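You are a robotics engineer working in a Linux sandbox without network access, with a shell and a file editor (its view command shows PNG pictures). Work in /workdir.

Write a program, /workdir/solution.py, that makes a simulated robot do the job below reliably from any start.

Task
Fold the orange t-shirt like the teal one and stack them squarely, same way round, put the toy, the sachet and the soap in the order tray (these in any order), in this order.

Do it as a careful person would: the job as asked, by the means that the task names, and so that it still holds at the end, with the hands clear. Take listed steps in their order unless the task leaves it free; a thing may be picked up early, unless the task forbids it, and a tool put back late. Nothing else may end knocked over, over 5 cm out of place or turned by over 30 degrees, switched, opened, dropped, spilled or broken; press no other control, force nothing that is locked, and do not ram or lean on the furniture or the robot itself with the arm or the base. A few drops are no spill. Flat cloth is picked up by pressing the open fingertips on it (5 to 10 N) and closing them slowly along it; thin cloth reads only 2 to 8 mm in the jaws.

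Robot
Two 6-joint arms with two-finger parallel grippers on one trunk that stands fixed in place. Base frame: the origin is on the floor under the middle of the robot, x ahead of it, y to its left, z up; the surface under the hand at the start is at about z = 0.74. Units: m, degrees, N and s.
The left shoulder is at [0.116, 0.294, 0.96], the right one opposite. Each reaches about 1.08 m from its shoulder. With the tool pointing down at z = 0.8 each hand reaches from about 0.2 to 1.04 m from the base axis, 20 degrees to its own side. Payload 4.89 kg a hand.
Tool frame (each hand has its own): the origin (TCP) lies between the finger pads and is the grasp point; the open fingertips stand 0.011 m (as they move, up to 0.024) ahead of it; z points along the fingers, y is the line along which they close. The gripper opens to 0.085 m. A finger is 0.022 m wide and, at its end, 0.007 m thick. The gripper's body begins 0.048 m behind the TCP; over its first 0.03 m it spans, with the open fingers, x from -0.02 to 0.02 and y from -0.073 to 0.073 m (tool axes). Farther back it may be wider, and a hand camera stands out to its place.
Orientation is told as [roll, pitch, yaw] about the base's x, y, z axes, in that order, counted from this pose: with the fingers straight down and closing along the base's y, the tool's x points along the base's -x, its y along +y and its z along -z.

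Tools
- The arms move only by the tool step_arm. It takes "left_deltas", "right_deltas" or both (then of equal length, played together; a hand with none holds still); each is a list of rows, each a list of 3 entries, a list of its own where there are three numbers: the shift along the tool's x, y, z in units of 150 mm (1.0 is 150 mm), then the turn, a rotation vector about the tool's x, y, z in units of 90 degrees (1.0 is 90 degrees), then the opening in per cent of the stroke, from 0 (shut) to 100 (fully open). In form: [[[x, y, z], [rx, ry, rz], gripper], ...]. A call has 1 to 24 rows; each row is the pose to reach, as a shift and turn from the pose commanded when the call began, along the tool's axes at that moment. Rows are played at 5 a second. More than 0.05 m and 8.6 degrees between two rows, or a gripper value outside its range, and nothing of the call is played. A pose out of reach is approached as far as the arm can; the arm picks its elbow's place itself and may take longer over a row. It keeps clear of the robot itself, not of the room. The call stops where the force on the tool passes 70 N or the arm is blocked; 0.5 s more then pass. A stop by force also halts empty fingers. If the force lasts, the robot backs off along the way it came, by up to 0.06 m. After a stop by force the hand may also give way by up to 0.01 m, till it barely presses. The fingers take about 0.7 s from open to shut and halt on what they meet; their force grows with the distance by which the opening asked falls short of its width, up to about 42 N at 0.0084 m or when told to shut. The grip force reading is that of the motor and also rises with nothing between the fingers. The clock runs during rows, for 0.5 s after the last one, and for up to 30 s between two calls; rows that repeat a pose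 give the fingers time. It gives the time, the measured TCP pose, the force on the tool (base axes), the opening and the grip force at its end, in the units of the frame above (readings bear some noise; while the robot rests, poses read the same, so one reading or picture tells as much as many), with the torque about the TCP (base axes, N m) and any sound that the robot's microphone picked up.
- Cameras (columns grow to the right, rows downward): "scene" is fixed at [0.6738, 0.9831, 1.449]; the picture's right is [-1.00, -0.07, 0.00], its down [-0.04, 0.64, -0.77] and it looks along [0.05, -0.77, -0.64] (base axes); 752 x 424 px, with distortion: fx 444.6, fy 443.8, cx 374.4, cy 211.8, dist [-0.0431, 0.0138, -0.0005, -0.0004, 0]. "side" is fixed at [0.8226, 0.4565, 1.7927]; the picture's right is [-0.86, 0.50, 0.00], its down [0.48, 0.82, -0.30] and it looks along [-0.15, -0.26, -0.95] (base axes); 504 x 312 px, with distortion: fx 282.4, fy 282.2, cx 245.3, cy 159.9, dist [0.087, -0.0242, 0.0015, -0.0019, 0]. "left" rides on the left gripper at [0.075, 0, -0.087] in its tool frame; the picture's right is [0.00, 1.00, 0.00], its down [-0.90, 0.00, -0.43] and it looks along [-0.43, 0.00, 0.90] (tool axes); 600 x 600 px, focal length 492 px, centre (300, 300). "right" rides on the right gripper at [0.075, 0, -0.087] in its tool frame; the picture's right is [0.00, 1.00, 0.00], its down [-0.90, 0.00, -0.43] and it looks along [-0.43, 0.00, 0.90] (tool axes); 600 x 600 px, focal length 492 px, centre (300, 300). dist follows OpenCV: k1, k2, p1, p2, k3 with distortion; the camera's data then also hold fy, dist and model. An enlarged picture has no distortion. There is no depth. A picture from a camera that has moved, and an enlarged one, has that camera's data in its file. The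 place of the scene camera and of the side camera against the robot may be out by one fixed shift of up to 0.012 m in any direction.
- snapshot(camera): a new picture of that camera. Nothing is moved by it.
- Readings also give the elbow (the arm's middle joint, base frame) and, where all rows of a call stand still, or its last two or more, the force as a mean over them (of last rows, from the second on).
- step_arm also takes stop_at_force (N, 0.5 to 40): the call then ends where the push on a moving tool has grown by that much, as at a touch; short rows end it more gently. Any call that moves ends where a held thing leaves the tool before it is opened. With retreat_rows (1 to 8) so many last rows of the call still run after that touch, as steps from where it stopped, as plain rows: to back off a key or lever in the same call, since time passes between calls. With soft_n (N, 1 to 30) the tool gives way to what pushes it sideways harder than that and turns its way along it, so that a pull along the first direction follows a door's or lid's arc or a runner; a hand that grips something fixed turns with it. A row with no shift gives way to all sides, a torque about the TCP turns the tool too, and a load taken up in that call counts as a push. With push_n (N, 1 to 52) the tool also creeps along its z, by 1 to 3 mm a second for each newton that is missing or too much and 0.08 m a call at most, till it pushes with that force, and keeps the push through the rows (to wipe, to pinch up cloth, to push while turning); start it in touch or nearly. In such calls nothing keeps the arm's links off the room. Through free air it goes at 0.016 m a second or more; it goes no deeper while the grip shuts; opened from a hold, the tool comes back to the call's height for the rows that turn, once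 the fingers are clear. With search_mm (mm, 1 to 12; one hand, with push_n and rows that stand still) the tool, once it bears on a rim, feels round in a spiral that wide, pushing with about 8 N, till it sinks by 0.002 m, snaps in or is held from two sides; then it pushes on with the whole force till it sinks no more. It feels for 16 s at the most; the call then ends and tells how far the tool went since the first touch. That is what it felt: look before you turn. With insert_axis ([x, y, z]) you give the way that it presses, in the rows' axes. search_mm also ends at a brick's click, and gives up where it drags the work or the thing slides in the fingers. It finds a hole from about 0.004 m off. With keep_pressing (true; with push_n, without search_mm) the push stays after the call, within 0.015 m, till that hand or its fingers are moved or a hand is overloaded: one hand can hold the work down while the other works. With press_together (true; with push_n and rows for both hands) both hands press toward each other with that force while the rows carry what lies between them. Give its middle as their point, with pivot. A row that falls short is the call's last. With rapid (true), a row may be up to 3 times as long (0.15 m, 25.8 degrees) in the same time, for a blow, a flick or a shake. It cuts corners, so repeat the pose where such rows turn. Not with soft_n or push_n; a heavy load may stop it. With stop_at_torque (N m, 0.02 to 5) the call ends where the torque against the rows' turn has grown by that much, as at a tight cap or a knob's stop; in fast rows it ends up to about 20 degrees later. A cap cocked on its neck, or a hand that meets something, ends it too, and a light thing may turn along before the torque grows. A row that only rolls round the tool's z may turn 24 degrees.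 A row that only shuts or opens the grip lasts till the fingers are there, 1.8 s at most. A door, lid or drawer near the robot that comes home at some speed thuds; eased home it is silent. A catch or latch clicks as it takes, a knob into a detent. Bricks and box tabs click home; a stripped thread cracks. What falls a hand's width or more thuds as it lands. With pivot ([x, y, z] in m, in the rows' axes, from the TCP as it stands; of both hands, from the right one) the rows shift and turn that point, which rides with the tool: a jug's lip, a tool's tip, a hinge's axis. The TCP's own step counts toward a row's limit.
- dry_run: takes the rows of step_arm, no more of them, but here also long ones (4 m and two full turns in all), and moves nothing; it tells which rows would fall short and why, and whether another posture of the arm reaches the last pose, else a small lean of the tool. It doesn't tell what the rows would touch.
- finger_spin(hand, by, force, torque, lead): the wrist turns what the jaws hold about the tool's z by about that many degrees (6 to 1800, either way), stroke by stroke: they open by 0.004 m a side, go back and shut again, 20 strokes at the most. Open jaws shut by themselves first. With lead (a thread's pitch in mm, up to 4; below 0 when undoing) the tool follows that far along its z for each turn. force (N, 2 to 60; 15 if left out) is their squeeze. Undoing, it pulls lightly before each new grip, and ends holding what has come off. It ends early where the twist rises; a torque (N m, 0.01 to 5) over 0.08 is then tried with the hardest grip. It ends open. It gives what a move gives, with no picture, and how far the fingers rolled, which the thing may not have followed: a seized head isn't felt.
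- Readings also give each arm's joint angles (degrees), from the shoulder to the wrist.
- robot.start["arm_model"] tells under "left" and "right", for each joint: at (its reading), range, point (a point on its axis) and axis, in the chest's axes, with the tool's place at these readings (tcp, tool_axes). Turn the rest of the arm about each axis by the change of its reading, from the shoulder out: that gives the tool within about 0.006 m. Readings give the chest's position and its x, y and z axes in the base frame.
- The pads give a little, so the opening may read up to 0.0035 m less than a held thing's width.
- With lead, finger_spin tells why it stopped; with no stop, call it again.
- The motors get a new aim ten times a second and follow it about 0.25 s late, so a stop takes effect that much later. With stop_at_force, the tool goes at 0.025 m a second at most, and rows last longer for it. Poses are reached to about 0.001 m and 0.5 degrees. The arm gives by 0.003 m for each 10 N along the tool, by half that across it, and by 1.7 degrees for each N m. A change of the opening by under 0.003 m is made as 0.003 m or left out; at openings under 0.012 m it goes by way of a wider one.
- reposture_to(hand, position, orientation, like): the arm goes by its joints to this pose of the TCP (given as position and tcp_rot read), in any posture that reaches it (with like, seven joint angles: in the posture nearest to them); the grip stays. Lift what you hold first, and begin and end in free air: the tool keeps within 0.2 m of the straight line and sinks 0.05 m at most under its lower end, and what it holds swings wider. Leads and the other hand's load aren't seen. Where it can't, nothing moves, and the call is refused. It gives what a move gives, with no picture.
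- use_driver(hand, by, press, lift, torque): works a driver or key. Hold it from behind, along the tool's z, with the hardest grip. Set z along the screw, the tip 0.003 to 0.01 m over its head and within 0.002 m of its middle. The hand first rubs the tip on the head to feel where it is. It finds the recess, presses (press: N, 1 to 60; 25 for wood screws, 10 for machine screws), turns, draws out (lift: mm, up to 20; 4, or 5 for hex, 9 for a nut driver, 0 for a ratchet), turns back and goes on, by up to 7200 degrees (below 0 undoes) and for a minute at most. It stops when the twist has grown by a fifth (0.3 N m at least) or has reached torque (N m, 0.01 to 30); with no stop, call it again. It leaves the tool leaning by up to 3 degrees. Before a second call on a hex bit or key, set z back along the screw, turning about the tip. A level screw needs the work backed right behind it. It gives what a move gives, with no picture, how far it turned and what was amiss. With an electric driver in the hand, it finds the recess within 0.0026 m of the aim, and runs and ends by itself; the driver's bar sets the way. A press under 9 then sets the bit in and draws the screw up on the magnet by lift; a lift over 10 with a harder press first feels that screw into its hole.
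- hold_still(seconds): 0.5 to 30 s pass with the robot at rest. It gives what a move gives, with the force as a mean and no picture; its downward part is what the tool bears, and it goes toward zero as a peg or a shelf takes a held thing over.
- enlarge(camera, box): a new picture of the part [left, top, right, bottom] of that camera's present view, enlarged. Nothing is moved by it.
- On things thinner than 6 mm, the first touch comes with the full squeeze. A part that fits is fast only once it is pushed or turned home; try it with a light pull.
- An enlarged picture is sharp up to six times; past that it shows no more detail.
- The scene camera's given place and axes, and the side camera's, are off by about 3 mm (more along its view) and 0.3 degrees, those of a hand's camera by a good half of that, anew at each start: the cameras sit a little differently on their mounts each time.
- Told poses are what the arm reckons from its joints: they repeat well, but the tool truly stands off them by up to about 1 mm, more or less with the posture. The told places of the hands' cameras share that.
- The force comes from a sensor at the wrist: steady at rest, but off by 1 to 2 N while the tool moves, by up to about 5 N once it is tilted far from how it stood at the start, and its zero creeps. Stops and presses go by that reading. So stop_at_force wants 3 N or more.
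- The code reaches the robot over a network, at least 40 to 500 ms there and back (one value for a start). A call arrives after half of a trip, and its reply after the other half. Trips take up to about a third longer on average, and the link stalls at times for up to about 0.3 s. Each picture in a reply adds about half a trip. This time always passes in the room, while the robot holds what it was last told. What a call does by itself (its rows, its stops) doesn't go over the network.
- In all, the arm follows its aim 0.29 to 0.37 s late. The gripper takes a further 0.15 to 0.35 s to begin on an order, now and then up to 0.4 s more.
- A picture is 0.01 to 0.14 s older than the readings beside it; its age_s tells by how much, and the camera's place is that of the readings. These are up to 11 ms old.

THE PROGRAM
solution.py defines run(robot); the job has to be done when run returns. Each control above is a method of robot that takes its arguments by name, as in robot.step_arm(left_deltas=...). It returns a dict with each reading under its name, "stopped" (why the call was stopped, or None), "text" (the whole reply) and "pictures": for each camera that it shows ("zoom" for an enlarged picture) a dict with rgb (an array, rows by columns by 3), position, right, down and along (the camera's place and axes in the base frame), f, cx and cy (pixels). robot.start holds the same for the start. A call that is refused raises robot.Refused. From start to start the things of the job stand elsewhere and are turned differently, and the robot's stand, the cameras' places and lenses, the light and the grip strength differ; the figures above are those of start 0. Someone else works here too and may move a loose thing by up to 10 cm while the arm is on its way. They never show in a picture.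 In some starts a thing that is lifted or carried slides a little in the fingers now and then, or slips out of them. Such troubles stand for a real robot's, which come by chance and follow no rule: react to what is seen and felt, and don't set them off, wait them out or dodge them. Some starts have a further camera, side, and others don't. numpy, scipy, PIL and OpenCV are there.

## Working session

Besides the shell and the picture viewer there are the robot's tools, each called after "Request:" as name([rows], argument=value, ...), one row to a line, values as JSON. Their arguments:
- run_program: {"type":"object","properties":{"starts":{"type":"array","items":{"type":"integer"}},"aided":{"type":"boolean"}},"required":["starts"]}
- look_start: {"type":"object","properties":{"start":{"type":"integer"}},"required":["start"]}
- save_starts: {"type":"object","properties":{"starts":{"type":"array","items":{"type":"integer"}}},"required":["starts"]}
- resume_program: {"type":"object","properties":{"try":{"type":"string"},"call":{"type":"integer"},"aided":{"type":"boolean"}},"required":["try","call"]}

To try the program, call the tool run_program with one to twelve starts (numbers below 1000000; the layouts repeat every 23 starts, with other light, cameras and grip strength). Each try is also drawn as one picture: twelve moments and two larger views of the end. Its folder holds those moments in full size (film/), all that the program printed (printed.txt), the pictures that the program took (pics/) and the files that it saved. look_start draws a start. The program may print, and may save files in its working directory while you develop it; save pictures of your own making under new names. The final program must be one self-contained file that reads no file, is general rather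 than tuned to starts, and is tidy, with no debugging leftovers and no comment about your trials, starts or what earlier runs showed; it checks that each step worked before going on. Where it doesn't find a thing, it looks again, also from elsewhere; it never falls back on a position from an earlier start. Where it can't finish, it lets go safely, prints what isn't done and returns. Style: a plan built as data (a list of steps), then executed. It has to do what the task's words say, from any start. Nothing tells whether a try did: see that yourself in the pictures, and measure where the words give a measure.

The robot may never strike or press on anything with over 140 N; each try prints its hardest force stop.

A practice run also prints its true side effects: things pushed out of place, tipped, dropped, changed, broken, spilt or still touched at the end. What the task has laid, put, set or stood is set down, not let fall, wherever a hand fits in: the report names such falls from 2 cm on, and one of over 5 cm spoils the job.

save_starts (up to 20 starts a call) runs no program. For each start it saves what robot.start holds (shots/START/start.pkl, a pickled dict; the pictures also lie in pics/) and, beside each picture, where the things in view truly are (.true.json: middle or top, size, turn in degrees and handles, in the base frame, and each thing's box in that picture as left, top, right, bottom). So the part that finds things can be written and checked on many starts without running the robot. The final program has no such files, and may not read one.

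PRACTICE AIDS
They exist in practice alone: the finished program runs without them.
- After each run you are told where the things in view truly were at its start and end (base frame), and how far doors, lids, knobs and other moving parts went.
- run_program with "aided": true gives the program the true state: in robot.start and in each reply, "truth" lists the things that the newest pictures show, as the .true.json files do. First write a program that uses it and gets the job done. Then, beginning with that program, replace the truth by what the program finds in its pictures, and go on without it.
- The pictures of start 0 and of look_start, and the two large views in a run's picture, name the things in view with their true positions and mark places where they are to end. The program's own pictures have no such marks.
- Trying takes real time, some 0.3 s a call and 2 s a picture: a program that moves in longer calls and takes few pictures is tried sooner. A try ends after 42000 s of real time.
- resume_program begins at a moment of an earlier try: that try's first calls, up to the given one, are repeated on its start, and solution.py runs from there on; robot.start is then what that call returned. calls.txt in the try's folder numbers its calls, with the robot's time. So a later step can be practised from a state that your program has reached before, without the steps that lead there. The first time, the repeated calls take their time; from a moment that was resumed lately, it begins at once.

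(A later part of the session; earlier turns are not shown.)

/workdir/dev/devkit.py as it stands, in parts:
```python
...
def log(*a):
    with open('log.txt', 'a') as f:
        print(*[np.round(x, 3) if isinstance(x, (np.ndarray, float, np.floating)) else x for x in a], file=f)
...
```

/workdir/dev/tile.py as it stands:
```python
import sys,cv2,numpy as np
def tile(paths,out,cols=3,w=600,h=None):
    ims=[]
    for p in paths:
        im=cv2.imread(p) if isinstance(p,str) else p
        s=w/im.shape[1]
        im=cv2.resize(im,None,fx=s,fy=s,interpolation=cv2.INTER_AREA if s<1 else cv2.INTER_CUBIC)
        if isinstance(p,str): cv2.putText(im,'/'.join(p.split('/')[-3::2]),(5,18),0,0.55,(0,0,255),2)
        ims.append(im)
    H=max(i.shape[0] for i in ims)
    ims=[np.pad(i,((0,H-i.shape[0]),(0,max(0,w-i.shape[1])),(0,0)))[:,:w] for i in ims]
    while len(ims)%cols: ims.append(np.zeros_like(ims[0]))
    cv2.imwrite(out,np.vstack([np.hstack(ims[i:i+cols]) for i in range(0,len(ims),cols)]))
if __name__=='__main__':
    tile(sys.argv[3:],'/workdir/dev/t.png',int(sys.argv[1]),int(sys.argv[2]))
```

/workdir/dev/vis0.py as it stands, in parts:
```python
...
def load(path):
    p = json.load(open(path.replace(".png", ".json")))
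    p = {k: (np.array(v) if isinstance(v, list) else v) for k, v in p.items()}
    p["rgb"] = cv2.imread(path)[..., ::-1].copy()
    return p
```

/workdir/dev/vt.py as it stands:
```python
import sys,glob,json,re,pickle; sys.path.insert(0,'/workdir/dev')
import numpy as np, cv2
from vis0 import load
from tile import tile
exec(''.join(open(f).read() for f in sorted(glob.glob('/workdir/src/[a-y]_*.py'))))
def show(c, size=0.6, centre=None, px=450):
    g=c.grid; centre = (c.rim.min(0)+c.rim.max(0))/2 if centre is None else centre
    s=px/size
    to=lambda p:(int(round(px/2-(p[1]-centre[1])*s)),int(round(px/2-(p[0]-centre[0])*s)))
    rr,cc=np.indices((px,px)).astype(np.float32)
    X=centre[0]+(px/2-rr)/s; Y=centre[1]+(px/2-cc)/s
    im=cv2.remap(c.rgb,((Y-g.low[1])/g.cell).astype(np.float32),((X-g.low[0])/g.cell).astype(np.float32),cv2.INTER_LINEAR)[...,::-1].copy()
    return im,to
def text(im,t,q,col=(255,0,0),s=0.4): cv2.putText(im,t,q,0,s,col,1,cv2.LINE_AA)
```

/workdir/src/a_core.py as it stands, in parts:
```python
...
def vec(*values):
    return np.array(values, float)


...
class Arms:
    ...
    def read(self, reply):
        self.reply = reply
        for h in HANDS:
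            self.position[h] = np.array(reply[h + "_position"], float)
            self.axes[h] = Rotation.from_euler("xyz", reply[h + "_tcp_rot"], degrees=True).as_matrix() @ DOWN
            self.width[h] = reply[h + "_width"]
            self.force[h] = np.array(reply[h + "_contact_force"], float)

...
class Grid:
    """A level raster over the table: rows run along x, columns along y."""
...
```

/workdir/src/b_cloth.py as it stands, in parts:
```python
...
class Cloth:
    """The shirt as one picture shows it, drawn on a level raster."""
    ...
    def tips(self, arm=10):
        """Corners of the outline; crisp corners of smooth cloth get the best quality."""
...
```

Request:
run_program(starts=[0,1,2,3,4,5,6,7,8,9,10,11], aided=true)

```text
start 0: the program ran to its end; ended at 75 s after 51 calls; force stops 0; side effects: none; picture: runs/005_start0/film.png
truly, at the start (base frame, m): orange t-shirt middle [0.605, 0.025, 0.765], its own corners (two of the hem, then the upper outer ends) [[0.521, 0.04, 0.742], [0.597, -0.007, 0.754], [0.602, 0.127, 0.741], [0.576, -0.044, 0.741]], the middle of its top edge [0.686, 0.099, 0.743], 19% lying open; toy middle [0.784, 0.342, 0.753], turned 2.0 degrees; order tray top [0.928, 0.478, 0.744], turned -66.0 degrees; sachet middle [0.765, 0.548, 0.749], turned 30.0 degrees; soap middle [0.777, 0.44, 0.751], turned -22.0 degrees; folded teal t-shirt middle [0.56, 0.447, 0.771], turned -87.0 degrees; folded grey t-shirt middle [0.565, 0.454, 0.75], turned -90.0 degrees
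truly, at the end (base frame, m): orange t-shirt middle [0.794, -0.115, 0.748], its own corners (two of the hem, then the upper outer ends) [[0.695, -0.315, 0.741], [0.974, -0.314, 0.746], [1.004, 0.002, 0.761], [0.561, -0.052, 0.741]], the middle of its top edge [0.776, 0.078, 0.742], 80% lying open; toy middle [0.784, 0.342, 0.753], turned 2.0 degrees; order tray top [0.928, 0.478, 0.744], turned -66.0 degrees; sachet middle [0.765, 0.548, 0.749], turned 30.0 degrees; soap middle [0.777, 0.44, 0.751], turned -22.0 degrees; folded teal t-shirt middle [0.56, 0.447, 0.771], turned -87.0 degrees; folded grey t-shirt middle [0.565, 0.454, 0.75], turned -90.0 degrees
0 None False area 0.116 open 0.63
1 left False area 0.16 open 0.86
2 left False area 0.146 open 0.8

start 1: the program ran to its end; ended at 79 s after 34 calls; force stops 0; side effects: none; picture: runs/005_start1/film.png
truly, at the start (base frame, m): orange t-shirt middle [0.77, -0.067, 0.765], its own corners (two of the hem, then the upper outer ends) [[0.684, -0.07, 0.742], [0.769, -0.1, 0.754], [0.744, 0.032, 0.741], [0.757, -0.14, 0.741]], the middle of its top edge [0.833, 0.023, 0.743], 19% lying open; toy middle [0.916, 0.184, 0.753], turned 28.0 degrees; order tray top [1.086, 0.224, 0.744], turned -107.0 degrees; sachet middle [0.966, 0.386, 0.749], turned -8.0 degrees; soap middle [0.921, 0.301, 0.751], turned 6.0 degrees; folded teal t-shirt middle [0.719, 0.271, 0.771], turned -87.0 degrees; folded grey t-shirt middle [0.724, 0.278, 0.75], turned -90.0 degrees
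truly, at the end (base frame, m): orange t-shirt middle [0.847, -0.168, 0.748], its own corners (two of the hem, then the upper outer ends) [[0.768, -0.368, 0.742], [1.014, -0.382, 0.753], [0.993, -0.049, 0.754], [0.76, -0.119, 0.743]], the middle of its top edge [0.796, 0.028, 0.742], 75% lying open; toy middle [0.916, 0.184, 0.753], turned 28.0 degrees; order tray top [1.086, 0.224, 0.744], turned -107.0 degrees; sachet middle [0.966, 0.386, 0.749], turned -8.0 degrees; soap middle [0.921, 0.301, 0.751], turned 6.0 degrees; folded teal t-shirt middle [0.719, 0.271, 0.771], turned -87.0 degrees; folded grey t-shirt middle [0.724, 0.278, 0.75], turned -90.0 degrees
0 None False area 0.107 open 0.57
1 left False area 0.143 open 0.76
2 None False area 0.14 open 0.75

start 2: the program ran to its end; ended at 76 s after 34 calls; force stops 0; side effects: none; picture: runs/005_start2/film.png
truly, at the start (base frame, m): orange t-shirt middle [0.468, -0.082, 0.765], its own corners (two of the hem, then the upper outer ends) [[0.386, -0.056, 0.742], [0.456, -0.113, 0.754], [0.478, 0.02, 0.741], [0.43, -0.147, 0.741]], the middle of its top edge [0.558, -0.02, 0.743], 19% lying open; toy middle [0.589, 0.243, 0.753], turned 0.0 degrees; order tray top [0.755, 0.271, 0.744], turned -114.0 degrees; sachet middle [0.585, 0.435, 0.749], turned 36.0 degrees; soap middle [0.588, 0.339, 0.751], turned 7.0 degrees; folded teal t-shirt middle [0.38, 0.31, 0.771], turned -90.0 degrees; order tray middle [0.755, 0.271, 0.757], turned -114.0 degrees; folded grey t-shirt middle [0.386, 0.316, 0.75], turned -93.0 degrees; green shorts middle [0.469, 0.72, 0.774], its own corners (two of the hem, then the upper outer ends) [[0.421, 0.731, 0.741], [0.427, 0.612, 0.741], [0.536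, 0.6, 0.744], [0.561, 0.749, 0.743]], the middle of its top edge [0.49, 0.644, 0.741], 18% lying open
truly, at the end (base frame, m): orange t-shirt middle [0.749, -0.158, 0.746], its own corners (two of the hem, then the upper outer ends) [[0.969, 0.033, 0.751], [0.657, 0.11, 0.742], [0.469, -0.231, 0.745], [0.962, -0.28, 0.765]], the middle of its top edge [0.716, -0.346, 0.743], 86% lying open; toy middle [0.589, 0.243, 0.753], turned 0.0 degrees; order tray top [0.755, 0.271, 0.744], turned -114.0 degrees; sachet middle [0.585, 0.435, 0.749], turned 36.0 degrees; soap middle [0.588, 0.339, 0.751], turned 7.0 degrees; folded teal t-shirt middle [0.38, 0.31, 0.771], turned -90.0 degrees; folded grey t-shirt middle [0.386, 0.316, 0.75], turned -93.0 degrees; order tray middle [0.755, 0.271, 0.757], turned -114.0 degrees
0 None False area 0.112 open 0.6
1 None False area 0.126 open 0.67
2 right False area 0.16 open 0.86

start 3: the program ran to its end; ended at 88 s after 35 calls; force stops 0; side effects: none; picture: runs/005_start3/film.png
truly, at the start (base frame, m): orange t-shirt middle [0.808, -0.077, 0.765], its own corners (two of the hem, then the upper outer ends) [[0.724, -0.09, 0.742], [0.811, -0.109, 0.754], [0.771, 0.019, 0.741], [0.804, -0.151, 0.741]], the middle of its top edge [0.86, 0.02, 0.743], 19% lying open; toy middle [0.907, 0.207, 0.753], turned -1.0 degrees; order tray top [1.079, 0.301, 0.744], turned -84.0 degrees; sachet middle [0.867, 0.378, 0.749], turned -4.0 degrees; soap middle [0.864, 0.286, 0.751], turned 5.0 degrees; folded teal t-shirt middle [0.662, 0.285, 0.771], turned -88.0 degrees; folded grey t-shirt middle [0.667, 0.291, 0.75], turned -90.0 degrees
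truly, at the end (base frame, m): orange t-shirt middle [0.9, -0.162, 0.749], its own corners (two of the hem, then the upper outer ends) [[1.007, -0.334, 0.766], [0.942, -0.212, 0.746], [1.013, 0.073, 0.754], [0.68, -0.299, 0.753]], the middle of its top edge [0.77, -0.032, 0.749], 61% lying open; toy middle [0.907, 0.207, 0.753], turned -1.0 degrees; order tray top [1.079, 0.301, 0.744], turned -84.0 degrees; sachet middle [0.867, 0.378, 0.749], turned -4.0 degrees; soap middle [0.864, 0.286, 0.751], turned 5.0 degrees; folded teal t-shirt middle [0.662, 0.285, 0.771], turned -88.0 degrees; folded grey t-shirt middle [0.667, 0.291, 0.75], turned -90.0 degrees
0 None False area 0.119 open 0.65
1 None True area 0.132 open 0.71
2 None False area 0.113 open 0.61

start 4: the program ran to its end; ended at 93 s after 57 calls; force stops 0; side effects: none; picture: runs/005_start4/film.png
truly, at the start (base frame, m): orange t-shirt middle [0.64, -0.134, 0.765], its own corners (two of the hem, then the upper outer ends) [[0.556, -0.118, 0.742], [0.632, -0.166, 0.754], [0.637, -0.032, 0.741], [0.611, -0.203, 0.741]], the middle of its top edge [0.722, -0.061, 0.743], 19% lying open; toy middle [0.722, 0.21, 0.753], turned 26.0 degrees; order tray top [0.89, 0.237, 0.744], turned -107.0 degrees; sachet middle [0.751, 0.405, 0.749], turned 23.0 degrees; soap middle [0.749, 0.301, 0.751], turned 0.0 degrees; folded teal t-shirt middle [0.526, 0.256, 0.771], turned -85.0 degrees; folded grey t-shirt middle [0.531, 0.263, 0.75], turned -88.0 degrees; green shorts middle [0.619, 0.67, 0.774], its own corners (two of the hem, then the upper outer ends) [[0.571, 0.681, 0.741], [0.577, 0.562, 0.741], [0.686, 0.55, 0.744], [0.711, 0.699, 0.743]], the middle of its top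 edge [0.64, 0.594, 0.741], 18% lying open
truly, at the end (base frame, m): orange t-shirt middle [0.717, -0.226, 0.746], its own corners (two of the hem, then the upper outer ends) [[0.686, -0.423, 0.748], [0.858, -0.387, 0.753], [0.902, -0.04, 0.767], [0.505, -0.25, 0.741]], the middle of its top edge [0.643, -0.041, 0.742], 73% lying open; toy middle [0.722, 0.21, 0.753], turned 26.0 degrees; order tray top [0.89, 0.237, 0.744], turned -107.0 degrees; sachet middle [0.751, 0.405, 0.749], turned 23.0 degrees; soap middle [0.749, 0.301, 0.751], turned 0.0 degrees; folded teal t-shirt middle [0.526, 0.256, 0.771], turned -85.0 degrees; folded grey t-shirt middle [0.531, 0.263, 0.75], turned -88.0 degrees
0 None False area 0.092 open 0.5
1 None False area 0.106 open 0.56
2 None False area 0.137 open 0.73

start 5: the program ran to its end; ended at 74 s after 30 calls; force stops 0; side effects: none; picture: runs/005_start5/film.png
truly, at the start (base frame, m): orange t-shirt middle [0.556, -0.116, 0.765], its own corners (two of the hem, then the upper outer ends) [[0.476, -0.085, 0.742], [0.542, -0.146, 0.754], [0.572, -0.016, 0.741], [0.515, -0.179, 0.741]], the middle of its top edge [0.65, -0.059, 0.743], 19% lying open; toy middle [0.607, 0.177, 0.753], turned -7.0 degrees; order tray top [0.786, 0.297, 0.744], turned -116.0 degrees; sachet middle [0.633, 0.379, 0.749], turned -4.0 degrees; soap middle [0.627, 0.299, 0.751], turned 2.0 degrees; folded teal t-shirt middle [0.436, 0.333, 0.771], turned -85.0 degrees; folded grey t-shirt middle [0.441, 0.34, 0.75], turned -87.0 degrees; order tray middle [0.786, 0.297, 0.757], turned -116.0 degrees; green shorts middle [0.519, 0.67, 0.774], its own corners (two of the hem, then the upper outer ends) [[0.471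, 0.681, 0.741], [0.476, 0.562, 0.741], [0.586, 0.55, 0.744], [0.611, 0.699, 0.743]], the middle of its top edge [0.54, 0.594, 0.741], 18% lying open
truly, at the end (base frame, m): orange t-shirt middle [0.542, -0.224, 0.757], its own corners (two of the hem, then the upper outer ends) [[0.467, -0.257, 0.758], [0.49, -0.125, 0.743], [0.38, -0.267, 0.741], [0.805, -0.184, 0.764]], the middle of its top edge [0.578, -0.31, 0.742], 41% lying open; toy middle [0.607, 0.177, 0.753], turned -7.0 degrees; order tray top [0.786, 0.297, 0.744], turned -116.0 degrees; sachet middle [0.633, 0.379, 0.749], turned -4.0 degrees; soap middle [0.627, 0.299, 0.751], turned 2.0 degrees; folded teal t-shirt middle [0.436, 0.333, 0.771], turned -85.0 degrees; folded grey t-shirt middle [0.441, 0.34, 0.75], turned -87.0 degrees; order tray middle [0.786, 0.297, 0.757], turned -116.0 degrees
0 None False area 0.045 open 0.26
1 None False area 0.094 open 0.52
2 None False area 0.073 open 0.41

start 6: the program ran to its end; ended at 85 s after 35 calls; force stops 0; side effects: none; picture: runs/005_start6/film.png
truly, at the start (base frame, m): orange t-shirt middle [0.739, 0.023, 0.765], its own corners (two of the hem, then the upper outer ends) [[0.661, -0.013, 0.742], [0.751, -0.008, 0.754], [0.678, 0.105, 0.741], [0.755, -0.05, 0.741]], the middle of its top edge [0.763, 0.13, 0.743], 19% lying open; toy middle [0.839, 0.334, 0.753], turned 9.0 degrees; order tray top [0.994, 0.351, 0.744], turned -72.0 degrees; sachet middle [0.867, 0.554, 0.749], turned -9.0 degrees; soap middle [0.844, 0.436, 0.751], turned 4.0 degrees; folded teal t-shirt middle [0.631, 0.452, 0.771], turned -95.0 degrees; folded grey t-shirt middle [0.637, 0.458, 0.75], turned -97.0 degrees
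truly, at the end (base frame, m): orange t-shirt middle [0.776, -0.176, 0.752], its own corners (two of the hem, then the upper outer ends) [[0.561, -0.173, 0.764], [0.586, -0.291, 0.746], [0.971, -0.327, 0.755], [0.685, -0.073, 0.756]], the middle of its top edge [0.949, -0.088, 0.742], 52% lying open; toy middle [0.839, 0.334, 0.753], turned 9.0 degrees; order tray top [0.994, 0.351, 0.744], turned -72.0 degrees; sachet middle [0.867, 0.554, 0.749], turned -9.0 degrees; soap middle [0.844, 0.436, 0.751], turned 4.0 degrees; folded teal t-shirt middle [0.631, 0.452, 0.771], turned -95.0 degrees; folded grey t-shirt middle [0.637, 0.458, 0.75], turned -97.0 degrees
0 None False area 0.113 open 0.63
1 None False area 0.127 open 0.7
2 None False area 0.096 open 0.52

start 7: the program ran to its end; ended at 84 s after 33 calls; force stops 0; side effects: none; picture: runs/005_start7/film.png
truly, at the start (base frame, m): orange t-shirt middle [0.576, -0.153, 0.765], its own corners (two of the hem, then the upper outer ends) [[0.492, -0.169, 0.742], [0.581, -0.185, 0.754], [0.537, -0.059, 0.741], [0.575, -0.227, 0.741]], the middle of its top edge [0.626, -0.055, 0.743], 19% lying open; toy middle [0.721, 0.229, 0.753], turned -8.0 degrees; order tray top [0.866, 0.219, 0.744], turned -79.0 degrees; sachet middle [0.742, 0.383, 0.749], turned 3.0 degrees; soap middle [0.714, 0.3, 0.751], turned 2.0 degrees; folded teal t-shirt middle [0.536, 0.318, 0.771], turned -86.0 degrees; folded grey t-shirt middle [0.541, 0.324, 0.75], turned -88.0 degrees; green shorts middle [0.619, 0.67, 0.774], its own corners (two of the hem, then the upper outer ends) [[0.571, 0.681, 0.741], [0.576, 0.562, 0.741], [0.686, 0.55, 0.744], [0.711, 0.699, 0.743]], the middle of its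 top edge [0.64, 0.594, 0.741], 18% lying open
truly, at the end (base frame, m): orange t-shirt middle [0.732, -0.125, 0.744], its own corners (two of the hem, then the upper outer ends) [[0.953, -0.323, 0.751], [0.708, -0.326, 0.741], [0.445, -0.071, 0.743], [0.948, 0.042, 0.751]], the middle of its top edge [0.682, 0.079, 0.742], 90% lying open; toy middle [0.721, 0.229, 0.753], turned -8.0 degrees; order tray top [0.866, 0.219, 0.744], turned -79.0 degrees; sachet middle [0.742, 0.383, 0.749], turned 3.0 degrees; soap middle [0.714, 0.3, 0.751], turned 2.0 degrees; folded teal t-shirt middle [0.536, 0.318, 0.771], turned -86.0 degrees; folded grey t-shirt middle [0.541, 0.324, 0.75], turned -88.0 degrees
0 None False area 0.115 open 0.61
1 left False area 0.163 open 0.88
2 left False area 0.167 open 0.9

start 8: the program ran to its end; ended at 84 s after 55 calls; force stops 0; side effects: none; picture: runs/005_start8/film.png
truly, at the start (base frame, m): orange t-shirt middle [0.643, -0.033, 0.765], its own corners (two of the hem, then the upper outer ends) [[0.557, -0.035, 0.742], [0.641, -0.066, 0.754], [0.62, 0.066, 0.741], [0.628, -0.107, 0.741]], the middle of its top edge [0.708, 0.054, 0.743], 19% lying open; toy middle [0.752, 0.283, 0.753], turned 23.0 degrees; order tray top [0.907, 0.387, 0.744], turned -79.0 degrees; sachet middle [0.726, 0.463, 0.749], turned 3.0 degrees; soap middle [0.737, 0.387, 0.751], turned -8.0 degrees; folded teal t-shirt middle [0.544, 0.359, 0.771], turned -89.0 degrees; folded grey t-shirt middle [0.55, 0.365, 0.75], turned -92.0 degrees
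truly, at the end (base frame, m): orange t-shirt middle [0.66, -0.199, 0.751], its own corners (two of the hem, then the upper outer ends) [[0.894, -0.267, 0.753], [0.885, -0.138, 0.747], [0.503, -0.084, 0.751], [0.559, -0.269, 0.743]], the middle of its top edge [0.616, -0.134, 0.744], 61% lying open; toy middle [0.752, 0.283, 0.753], turned 23.0 degrees; order tray top [0.907, 0.387, 0.744], turned -79.0 degrees; sachet middle [0.726, 0.463, 0.749], turned 3.0 degrees; soap middle [0.737, 0.387, 0.751], turned -8.0 degrees; folded teal t-shirt middle [0.544, 0.359, 0.771], turned -89.0 degrees; folded grey t-shirt middle [0.55, 0.365, 0.75], turned -92.0 degrees
0 None False area 0.119 open 0.64
1 None False area 0.131 open 0.7
2 None False area 0.112 open 0.61

start 9: the program ran to its end; ended at 89 s after 35 calls; force stops 0; side effects: none; picture: runs/005_start9/film.png
truly, at the start (base frame, m): orange t-shirt middle [0.707, -0.064, 0.765], its own corners (two of the hem, then the upper outer ends) [[0.621, -0.066, 0.742], [0.705, -0.097, 0.754], [0.683, 0.036, 0.741], [0.692, -0.137, 0.741]], the middle of its top edge [0.772, 0.025, 0.743], 19% lying open; toy middle [0.78, 0.206, 0.753], turned -17.0 degrees; order tray top [0.954, 0.251, 0.744], turned -54.0 degrees; sachet middle [0.786, 0.376, 0.749], turned 3.0 degrees; soap middle [0.77, 0.304, 0.751], turned -5.0 degrees; folded teal t-shirt middle [0.582, 0.292, 0.771], turned -91.0 degrees; folded grey t-shirt middle [0.588, 0.298, 0.75], turned -94.0 degrees; green shorts middle [0.669, 0.67, 0.774], its own corners (two of the hem, then the upper outer ends) [[0.621, 0.681, 0.741], [0.627, 0.562, 0.741], [0.736, 0.55, 0.744], [0.761, 0.699, 0.743]], the middle of its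 top edge [0.69, 0.594, 0.741], 18% lying open; order tray middle [0.954, 0.251, 0.757], turned -54.0 degrees
truly, at the end (base frame, m): orange t-shirt middle [0.752, -0.166, 0.748], its own corners (two of the hem, then the upper outer ends) [[0.855, -0.326, 0.755], [0.732, -0.362, 0.742], [0.543, -0.236, 0.741], [0.909, 0.041, 0.76]], the middle of its top edge [0.659, -0.008, 0.743], 71% lying open; toy middle [0.78, 0.206, 0.753], turned -17.0 degrees; order tray top [0.954, 0.251, 0.744], turned -54.0 degrees; sachet middle [0.786, 0.376, 0.749], turned 3.0 degrees; soap middle [0.77, 0.304, 0.751], turned -5.0 degrees; folded teal t-shirt middle [0.582, 0.292, 0.771], turned -91.0 degrees; folded grey t-shirt middle [0.588, 0.298, 0.75], turned -94.0 degrees
0 None False area 0.117 open 0.63
1 None False area 0.13 open 0.7
2 None False area 0.131 open 0.71

start 10: the program ran to its end; ended at 88 s after 36 calls; force stops 0; side effects: none; picture: runs/005_start10/film.png
truly, at the start (base frame, m): orange t-shirt middle [0.738, -0.023, 0.765], its own corners (two of the hem, then the upper outer ends) [[0.654, -0.003, 0.742], [0.728, -0.054, 0.754], [0.74, 0.079, 0.741], [0.706, -0.09, 0.741]], the middle of its top edge [0.823, 0.047, 0.743], 19% lying open; toy middle [0.827, 0.261, 0.753], turned 3.0 degrees; order tray top [0.985, 0.29, 0.744], turned -86.0 degrees; sachet middle [0.822, 0.413, 0.749], turned 29.0 degrees; soap middle [0.841, 0.322, 0.751], turned 0.0 degrees; folded teal t-shirt middle [0.628, 0.289, 0.771], turned -91.0 degrees; folded grey t-shirt middle [0.633, 0.295, 0.75], turned -94.0 degrees
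truly, at the end (base frame, m): orange t-shirt middle [0.837, -0.25, 0.75], its own corners (two of the hem, then the upper outer ends) [[0.592, -0.149, 0.742], [0.612, -0.381, 0.754], [0.857, -0.235, 0.752], [1.001, -0.12, 0.746]], the middle of its top edge [0.888, -0.263, 0.762], 53% lying open; toy middle [0.827, 0.261, 0.753], turned 3.0 degrees; order tray top [0.985, 0.29, 0.744], turned -86.0 degrees; sachet middle [0.822, 0.413, 0.749], turned 29.0 degrees; soap middle [0.841, 0.322, 0.751], turned 0.0 degrees; folded teal t-shirt middle [0.628, 0.289, 0.771], turned -91.0 degrees; folded grey t-shirt middle [0.633, 0.295, 0.75], turned -94.0 degrees
0 None False area 0.06 open 0.33
1 None False area 0.094 open 0.51
2 None False area 0.098 open 0.53

start 11: the program ran to its end; ended at 83 s after 35 calls; force stops 0; side effects: none; picture: runs/005_start11/film.png
truly, at the start (base frame, m): orange t-shirt middle [0.671, 0.003, 0.765], its own corners (two of the hem, then the upper outer ends) [[0.589, 0.029, 0.742], [0.659, -0.028, 0.754], [0.681, 0.105, 0.741], [0.633, -0.062, 0.741]], the middle of its top edge [0.761, 0.065, 0.743], 19% lying open; toy middle [0.77, 0.266, 0.753], turned 9.0 degrees; order tray top [0.929, 0.287, 0.744], turned -75.0 degrees; sachet middle [0.814, 0.442, 0.749], turned -3.0 degrees; soap middle [0.77, 0.352, 0.751], turned -3.0 degrees; folded teal t-shirt middle [0.58, 0.357, 0.771], turned -87.0 degrees; folded grey t-shirt middle [0.585, 0.364, 0.75], turned -90.0 degrees; green shorts middle [0.669, 0.72, 0.774], its own corners (two of the hem, then the upper outer ends) [[0.621, 0.731, 0.741], [0.627, 0.612, 0.741], [0.736, 0.6, 0.744], [0.761, 0.749, 0.743]], the middle of its top edge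 [0.69, 0.644, 0.741], 18% lying open
truly, at the end (base frame, m): orange t-shirt middle [0.708, -0.206, 0.752], its own corners (two of the hem, then the upper outer ends) [[0.897, -0.283, 0.751], [0.891, -0.151, 0.746], [0.547, -0.088, 0.751], [0.65, -0.303, 0.747]], the middle of its top edge [0.644, -0.155, 0.744], 57% lying open; toy middle [0.77, 0.266, 0.753], turned 9.0 degrees; order tray top [0.929, 0.287, 0.744], turned -75.0 degrees; sachet middle [0.814, 0.442, 0.749], turned -3.0 degrees; soap middle [0.77, 0.352, 0.751], turned -3.0 degrees; folded teal t-shirt middle [0.58, 0.357, 0.771], turned -87.0 degrees; folded grey t-shirt middle [0.585, 0.364, 0.75], turned -90.0 degrees
0 None False area 0.117 open 0.64
1 None False area 0.12 open 0.66
2 None False area 0.103 open 0.57
```

```bash
cd /workdir; cat > dev/looks.py <<'E'
# looks.py RUN starts... : top views of a run with the pinches chosen
exec(open('/workdir/dev/vt.py').read())
run=sys.argv[1]; cols=int(sys.argv[2]); px=int(sys.argv[3]); ims=[]
G=Grid((0.2,-0.8),(1.3,0.3),0.0015)
for s in sys.argv[4:]:
    d=f'/workdir/runs/{run}_start{s}'; L=open(d+'/log.txt').read().split('\n')
    for f in sorted(glob.glob(d+'/pics/*_right.png'))[1:]:
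        p=load(f)
        if p['position'][2]<1.25: continue
        c=Cloth(p,G,0.743)
        if c.rim is None: continue
        im,to=show(c,0.66,px=px); text(im,f'{s}:{f[-13:-10]} {c.area:.3f}',(4,14),(0,0,255),0.5)
        for t in c.tips():
            cv2.line(im,to(t.point),to(t.point+0.015*t.out),(255,0,0),1); text(im,f'{t.quality:.1f}'[1:],to(t.point+0.025*t.out+vec(-.005,0.01)))
        ims.append(im)
tile(ims,'/workdir/dev/t.png',cols,px)
E
python3 dev/looks.py 005 6 320 0 1 2 3 4 5 6 7 8 9 10 11; for s in 0 1 2 3 4 5 6 7 8 9 10 11; do echo "== $s"; grep -E "^pair|taut|dump|none" runs/005_start$s/log.txt | cut -c1-90; done
```

```text
== 0
pair [0.724 0.12 ] [0.521 0.047] score 2.55 cuff None yaws [-129, -41]
taut 0.451
pair [ 0.596 -0.088] [ 0.689 -0.452] score 4.15 cuff left yaws [-9, 53]
pair [ 0.527 -0.088] [ 0.675 -0.38 ] score 4.153 cuff left yaws [8, 50]
== 1
pair [0.865 0.054] [ 0.679 -0.061] score 2.505 cuff None yaws [-123, -28]
taut 0.436
pair [ 0.705 -0.097] [ 0.841 -0.437] score 4.0 cuff left yaws [-12, -77]
pair [ 0.584 -0.153] [ 0.735 -0.37 ] score 2.931 cuff None yaws [14, 31]
taut 0.343
== 2
pair [ 0.602 -0.002] [ 0.389 -0.047] score 2.606 cuff None yaws [-140, -49]
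taut 0.481
pair [0.89 0.01] [ 0.576 -0.109] score 2.699 cuff None yaws [44, 1]
taut 0.333
pair [ 0.525 -0.388] [ 0.875 -0.385] score 3.896 cuff right yaws [58, 97]
refine right none
== 3
pair [0.885 0.057] [ 0.718 -0.079] score 2.491 cuff None yaws [-114, -21]
taut 0.448
pair [ 0.729 -0.106] [ 0.667 -0.34 ] score 2.83 cuff None yaws [11, 24]
taut 0.448
pair [ 0.598 -0.231] [ 1.019 -0.432] score 2.598 cuff None yaws [20, -46]
taut 0.532
== 4
pair [ 0.763 -0.036] [ 0.558 -0.107] score 2.53 cuff None yaws [-130, -42]
taut 0.409
pair [ 0.634 -0.229] [ 0.875 -0.413] score 2.624 cuff None yaws [78, -33]
taut 0.431
pair [ 0.581 -0.348] [ 0.851 -0.414] score 2.319 cuff None yaws [54, 68]
taut 0.423
== 5
pair [ 0.691 -0.044] [ 0.477 -0.076] score 2.549 cuff None yaws [-143, -53]
dump ['left']
pair [ 0.439 -0.162] [ 0.848 -0.189] score 2.067 cuff None yaws [10, 34]
taut 0.49
pair [ 0.693 -0.009] [ 0.611 -0.259] score 2.69 cuff None yaws [-30, -6]
dump ['right']
== 6
pair [0.782 0.169] [ 0.657 -0.005] score 2.552 cuff None yaws [-97, -7]
taut 0.463
pair [ 0.678 -0.097] [ 0.658 -0.357] score 2.765 cuff None yaws [-1, 34]
taut 0.419
pair [ 0.662 -0.039] [ 0.54 -0.25] score 2.829 cuff None yaws [-48, 22]
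taut 0.226
== 7
pair [ 0.651 -0.022] [ 0.488 -0.162] score 2.612 cuff None yaws [-108, -22]
taut 0.441
pair [ 0.555 -0.074] [ 0.656 -0.446] score 4.167 cuff left yaws [-15, 55]
pair [0.98  0.044] [ 0.967 -0.335] score 2.878 cuff left yaws [13, -64]
== 8
pair [0.742 0.087] [ 0.557 -0.022] score 2.55 cuff None yaws [-121, -28]
taut 0.471
pair [ 0.599 -0.091] [ 0.546 -0.325] score 2.89 cuff None yaws [-2, 6]
taut 0.423
pair [ 0.572 -0.342] [ 0.898 -0.412] score 2.855 cuff None yaws [16, -63]
taut 0.306
== 9
pair [0.808 0.053] [ 0.624 -0.058] score 2.519 cuff None yaws [-123, -28]
taut 0.463
pair [ 0.622 -0.087] [ 0.587 -0.334] score 2.927 cuff None yaws [-1, 26]
taut 0.441
pair [0.905 0.035] [ 0.946 -0.38 ] score 2.883 cuff None yaws [-89, -43]
taut 0.452
== 10
pair [0.863 0.068] [0.657 0.005] score 2.473 cuff None yaws [-137, -43]
taut 0.443
dump ['left']
pair [ 0.592 -0.025] [ 0.559 -0.236] score 2.748 cuff None yaws [-56, 38]
taut 0.214
pair [ 0.608 -0.048] [ 0.623 -0.322] score 2.419 cuff None yaws [-72, 84]
taut 0.255
== 11
pair [0.801 0.086] [0.594 0.04 ] score 2.487 cuff None yaws [40, -48]
taut 0.465
pair [ 0.643 -0.091] [ 0.576 -0.33 ] score 2.901 cuff None yaws [-4, 14]
taut 0.428
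pair [ 0.611 -0.326] [ 0.916 -0.417] score 2.844 cuff None yaws [8, -71]
taut 0.343
```

View /workdir/dev/t.png

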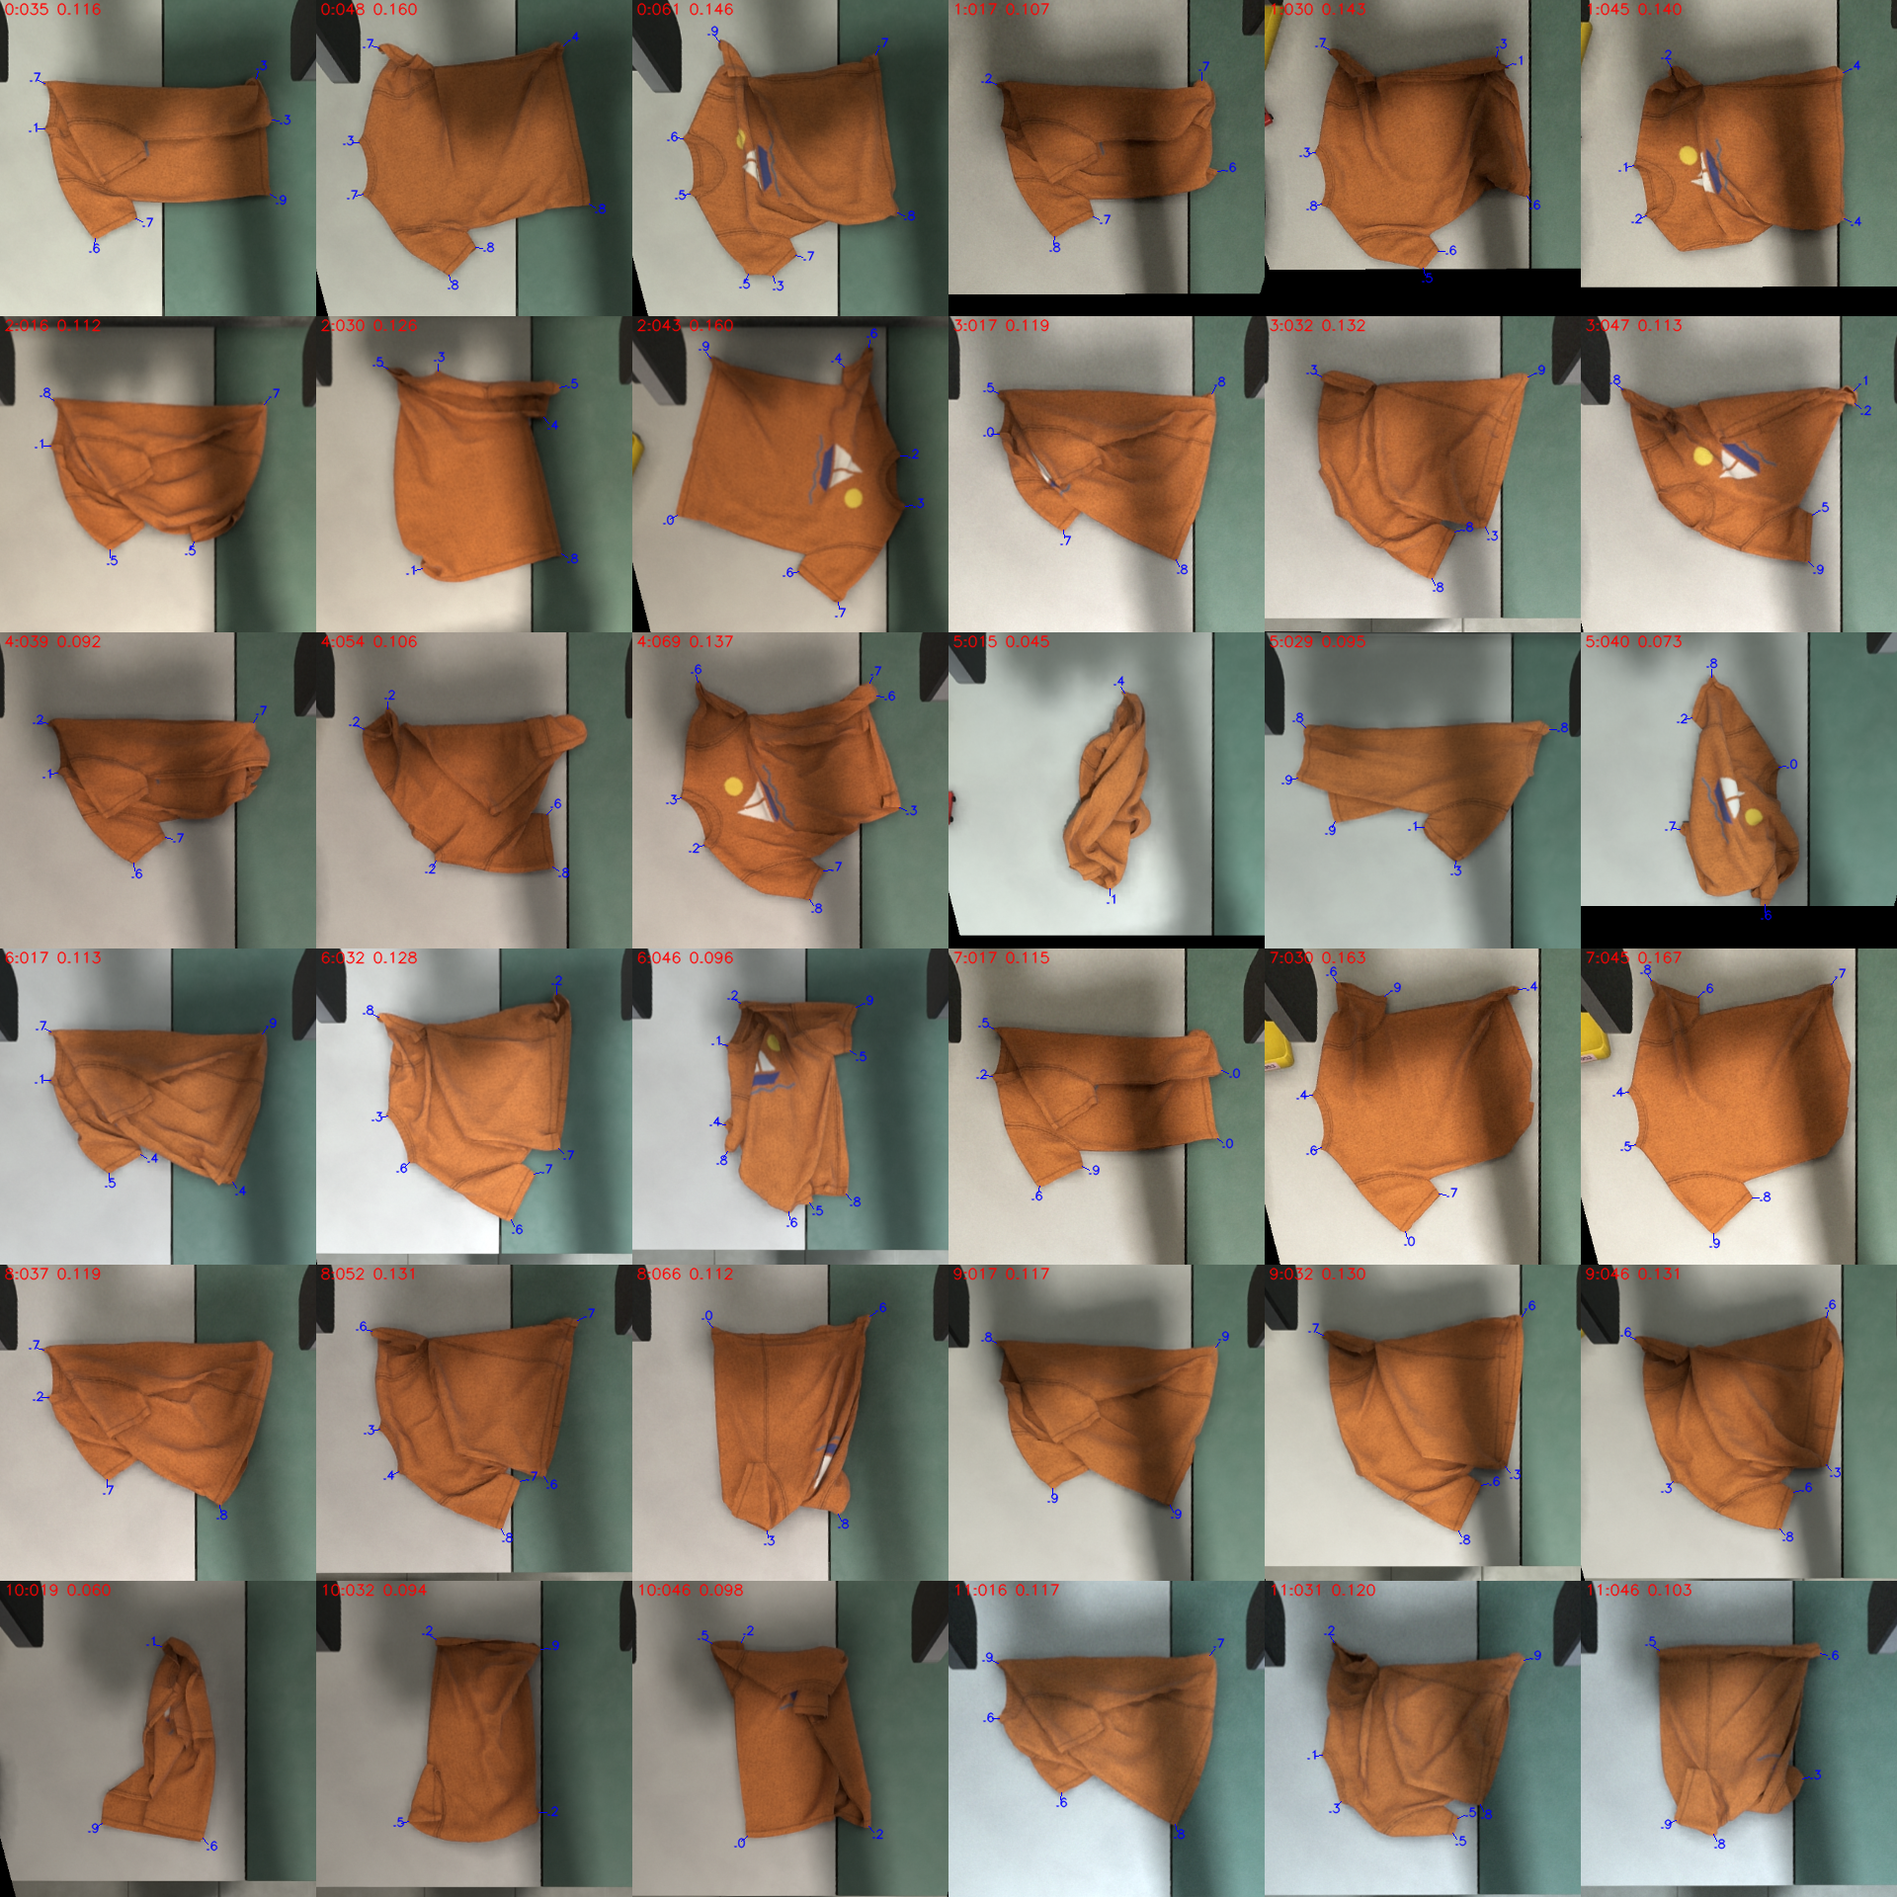

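```bash
cd /workdir; cat > dev/big.py <<'E'
# big.py cols px size run:start:n[:cam] ...
exec(open('/workdir/dev/vt.py').read())
cols=int(sys.argv[1]); px=int(sys.argv[2]); size=float(sys.argv[3]); ims=[]
G=Grid((0.2,-0.8),(1.3,0.6),0.001)
for a in sys.argv[4:]:
    r,s,n=a.split(':')[:3]
    f=glob.glob(f'/workdir/runs/{r}_start{s}/pics/{int(n):03d}_*.png')[0]
    c=Cloth(load(f),G,0.743); im,to=show(c,size,px=px); text(im,a,(4,14),(0,0,255),0.5)
    for x in np.arange(0.2,1.3,0.1):
        for y in np.arange(-0.8,0.6,0.1):
            q=to((x,y)); cv2.drawMarker(im,q,(255,0,0),cv2.MARKER_CROSS,5,1)
        text(im,f'{x:.1f}',(2,to((x,0))[1]))
    for y in np.arange(-0.8,0.6,0.1): text(im,f'{y:.1f}',(to((0,y))[0]-10,px-4))
    ims.append(im)
tile(ims,'/workdir/dev/t.png',cols,px)
E
python3 dev/big.py 3 620 0.62 005:2:43 005:0:48 005:7:45 005:3:17 005:3:32 005:0:61; grep -h DRY runs/005_start{0,4,8}/log.txt | sort -k2 -n | awk '{print $2,$3,$4, (index($0,"other arm")>0?"MEET":"ok")}' | tr '\n' ';'; grep -h DRY runs/005_start0/log.txt | head -2; grep -v DRY runs/005_start0/log.txt | cut -c1-210 | grep -v "TRUTH\|tips\|snapshot"
```

```text
-0.056 184 0.137 MEET;-0.049 -14 0.144 MEET;-0.041 180 0.147 MEET;-0.032 171 0.136 ok;-0.028 -18 0.161 MEET;-0.028 143 0.135 ok;-0.023 197 0.171 MEET;-0.018 115 0.133 ok;-0.014 147 0.137 ok;-0.012 45 0.141 ok;-0.01 87 0.142 ok;-0.009 160 0.17 ok;-0.007 167 0.168 ok;-0.003 102 0.195 ok;-0.003 159 0.177 ok;-0.003 172 0.19 MEET;-0.002 193 0.192 MEET;-0.001 62 0.174 ok;0.0 4 0.183 ok;0.001 187 0.194 ok;0.001 60 0.142 ok;0.002 186 0.195 ok;0.005 63 0.168 ok;0.007 0 0.197 ok;0.007 86 0.142 ok;0.008 -1 0.201 ok;0.009 61 0.148 ok;0.015 85 0.154 ok;0.017 153 0.156 ok;0.018 67 0.173 ok;0.023 146 0.186 ok;0.023 43 0.175 ok;0.025 147 0.185 ok;0.025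 39 0.189 ok;0.027 32 0.186 ok;0.027 36 0.179 ok;0.027 44 0.176 ok;0.029 -11 0.22 MEET;0.031 100 0.233 ok;0.034 114 0.207 ok;0.036 77 0.2 ok;0.039 60 0.149 ok;0.043 173 0.231 ok;0.045 143 0.164 ok;0.045 50 0.217 ok;0.046 176 0.22 ok;0.047 105 0.198 ok;0.048 199 0.238 ok;0.053 129 0.21 ok;0.054 79 0.218 ok;0.058 79 0.186 ok;0.06 135 0.234 ok;0.063 33 0.236 ok;0.066 90 0.177 ok;0.068 103 0.172 ok;0.071 90 0.235 ok;0.077 42 0.228 ok;0.09 119 0.215 ok;0.097 66 0.228 ok;0.101 136 0.233 ok;DRY 0.031 100 0.233 every row is in reach
DRY -0.049 -14 0.144 left hand would fall short: row 1 (row 1: the arm would meet the other arm; short by 0.085 m and 5.0 degrees; no clear posture reaches the last pose from here)
[19] 1r t=2.1 real=2 l [0.55,0.419,1.05] [0,0,0] F[-0.1,0.3,0.0] w0.0853 g0.0 | r [0.585,0.025,1.05] [0,0,0] F[-0.1,0.2,-0.2] w0.0853 g0.0  
pair [0.724 0.12 ] [0.521 0.047] score 2.55 cuff None yaws [-129, -41]
[21] 7r t=5.1 real=7 l [0.717,0.112,0.836] [0,0,-129] F[-0.4,0.6,-0.2] w0.0275 g0.1 | r [0.528,0.041,0.836] [0,0,-41] F[0.2,0.2,-0.2] w0.0273 g0.0  
refine left [-0.     0.002] 75.777
refine right [0.002 0.002] 96.953
[24] 4r t=12.2 real=507 l [0.718,0.114,0.767] [0,0,-129] F[0.3,0.8,0.7] w0.0036 g14.7 | r [0.532,0.042,0.768] [0,0,-41] F[0.3,1.4,6.9] w0.0027 g32.5  
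[25] 13r t=15.7 real=206 l [0.441,-0.1,1.16] [0,0,-90] F[-0.1,1.0,-0.3] w0.0036 g14.1 | r [0.442,-0.299,1.159] [0,0,90] F[0.5,0.5,-0.6] w0.0017 g28.2  
[26] 5r t=22.1 real=259 l [0.44,0.032,1.16] [0,0,-90] F[-0.1,-1.8,-0.7] w0.0036 g14.2 | r [0.44,-0.433,1.16] [0,0,90] F[0.4,2.2,-0.9] w0.0017 g28.6 STOP stopped in row 4 (left hand): the force on the tool chang
taut 0.451
[28] 15r t=26.1 real=164 l [0.901,0.026,0.776] [4,-2,-90] F[0.0,0.1,-1.2] w0.0036 g13.8 | r [0.902,-0.427,0.778] [0,0,90] F[-0.2,1.0,0.5] w0.0017 g28.6  
[29] 1r t=27.6 real=69 l [0.901,0.026,0.775] [4,-2,-90] F[0.0,1.0,-0.5] w0.0384 g0.1 | r [0.903,-0.427,0.778] [0,0,90] F[-0.3,0.2,-0.2] w0.0389 g0.1  
[30] 8r t=30.0 real=33 l [0.509,0.251,1.049] [0,0,0] F[1.0,0.0,-0.3] w0.0853 g0.0 | r [0.531,-0.201,1.33] [0,0,0] F[0.4,0.4,-1.0] w0.0848 g0.2  
area 0.116 print 1.72
pair [ 0.596 -0.088] [ 0.689 -0.452] score 4.15 cuff left yaws [-9, 53]
[32] 7r t=33.1 real=6 l [0.612,-0.09,0.831] [0,0,-9] F[0.5,0.8,0.2] w0.0403 g0.0 | r [0.698,-0.436,0.833] [0,0,53] F[0.8,0.6,-0.1] w0.0412 g0.0  
refine left [0.002 0.001] 105.59
refine right [-0.002  0.005] 79.745
[35] 4r t=40.1 real=306 l [0.616,-0.09,0.767] [0,0,-10] F[-0.8,0.9,4.3] w0.004 g9.7 | r [0.699,-0.433,0.766] [0,0,53] F[2.0,-0.4,4.0] w0.004 g6.4  
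[36] 13r t=43.6 real=159 l [0.441,0.031,1.238] [0,0,-90] F[0.4,-0.4,0.5] w0.004 g9.1 | r [0.442,-0.314,1.24] [0,0,90] F[0.4,0.3,-0.9] w0.0036 g5.3  
[38] 17r t=48.2 real=169 l [0.98,0.04,0.775] [21,-8,-91] F[0.2,0.5,0.6] w0.004 g9.5 | r [0.98,-0.314,0.777] [-5,0,90] F[0.4,0.5,0.1] w0.0036 g6.0  
[39] 1r t=49.7 real=54 l [0.98,0.038,0.776] [21,-8,-91] F[0.4,0.5,0.7] w0.0389 g0.1 | r [0.98,-0.314,0.776] [-5,-1,90] F[0.6,0.1,-0.7] w0.0389 g0.0  
[40] 8r t=52.3 real=43 l [0.51,0.251,1.05] [0,0,0] F[-0.8,0.7,-1.0] w0.0853 g0.1 | r [0.532,-0.199,1.331] [0,0,0] F[-0.2,-0.4,-0.4] w0.0853 g0.0  
area 0.16 print 0.0
pair [ 0.527 -0.088] [ 0.675 -0.38 ] score 4.153 cuff left yaws [8, 50]
[42] 6r t=55.1 real=5 l [0.545,-0.085,0.833] [0,0,8] F[0.5,0.7,0.8] w0.0407 g0.0 | r [0.684,-0.364,0.833] [0,0,50] F[0.4,0.3,-0.1] w0.0407 g0.1  
refine left [0.001 0.002] 99.294
refine right [-0.     0.002] 93.413
[45] 4r t=62.2 real=217 l [0.547,-0.084,0.767] [0,0,8] F[-1.0,0.5,5.2] w0.0044 g41.4 | r [0.686,-0.364,0.766] [0,0,50] F[-0.1,0.8,4.8] w0.0027 g10.8  
[46] 13r t=65.5 real=178 l [0.441,0.012,1.237] [0,0,-90] F[-0.5,0.4,-1.5] w0.0044 g42.1 | r [0.441,-0.289,1.238] [0,0,90] F[0.7,0.0,-1.1] w0.0023 g9.2  
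[48] 17r t=70.2 real=198 l [0.979,0.017,0.775] [23,-10,-92] F[-0.4,1.3,0.0] w0.0044 g42.0 | r [0.98,-0.295,0.775] [-5,-1,90] F[0.2,0.1,-0.1] w0.0023 g9.4  
[49] 1r t=71.7 real=58 l [0.979,0.017,0.776] [23,-10,-92] F[0.6,0.8,0.9] w0.0384 g0.0 | r [0.98,-0.295,0.775] [-5,-1,90] F[0.3,0.4,-0.1] w0.0384 g0.1  
[50] 8r t=75.0 real=47 l [0.512,0.252,1.049] [0,0,0] F[-1.0,0.3,-0.5] w0.0853 g0.1 | r [0.533,-0.2,1.33] [0,0,0] F[0.2,0.1,0.0] w0.0853 g0.0  
area 0.146 print 43.93
```

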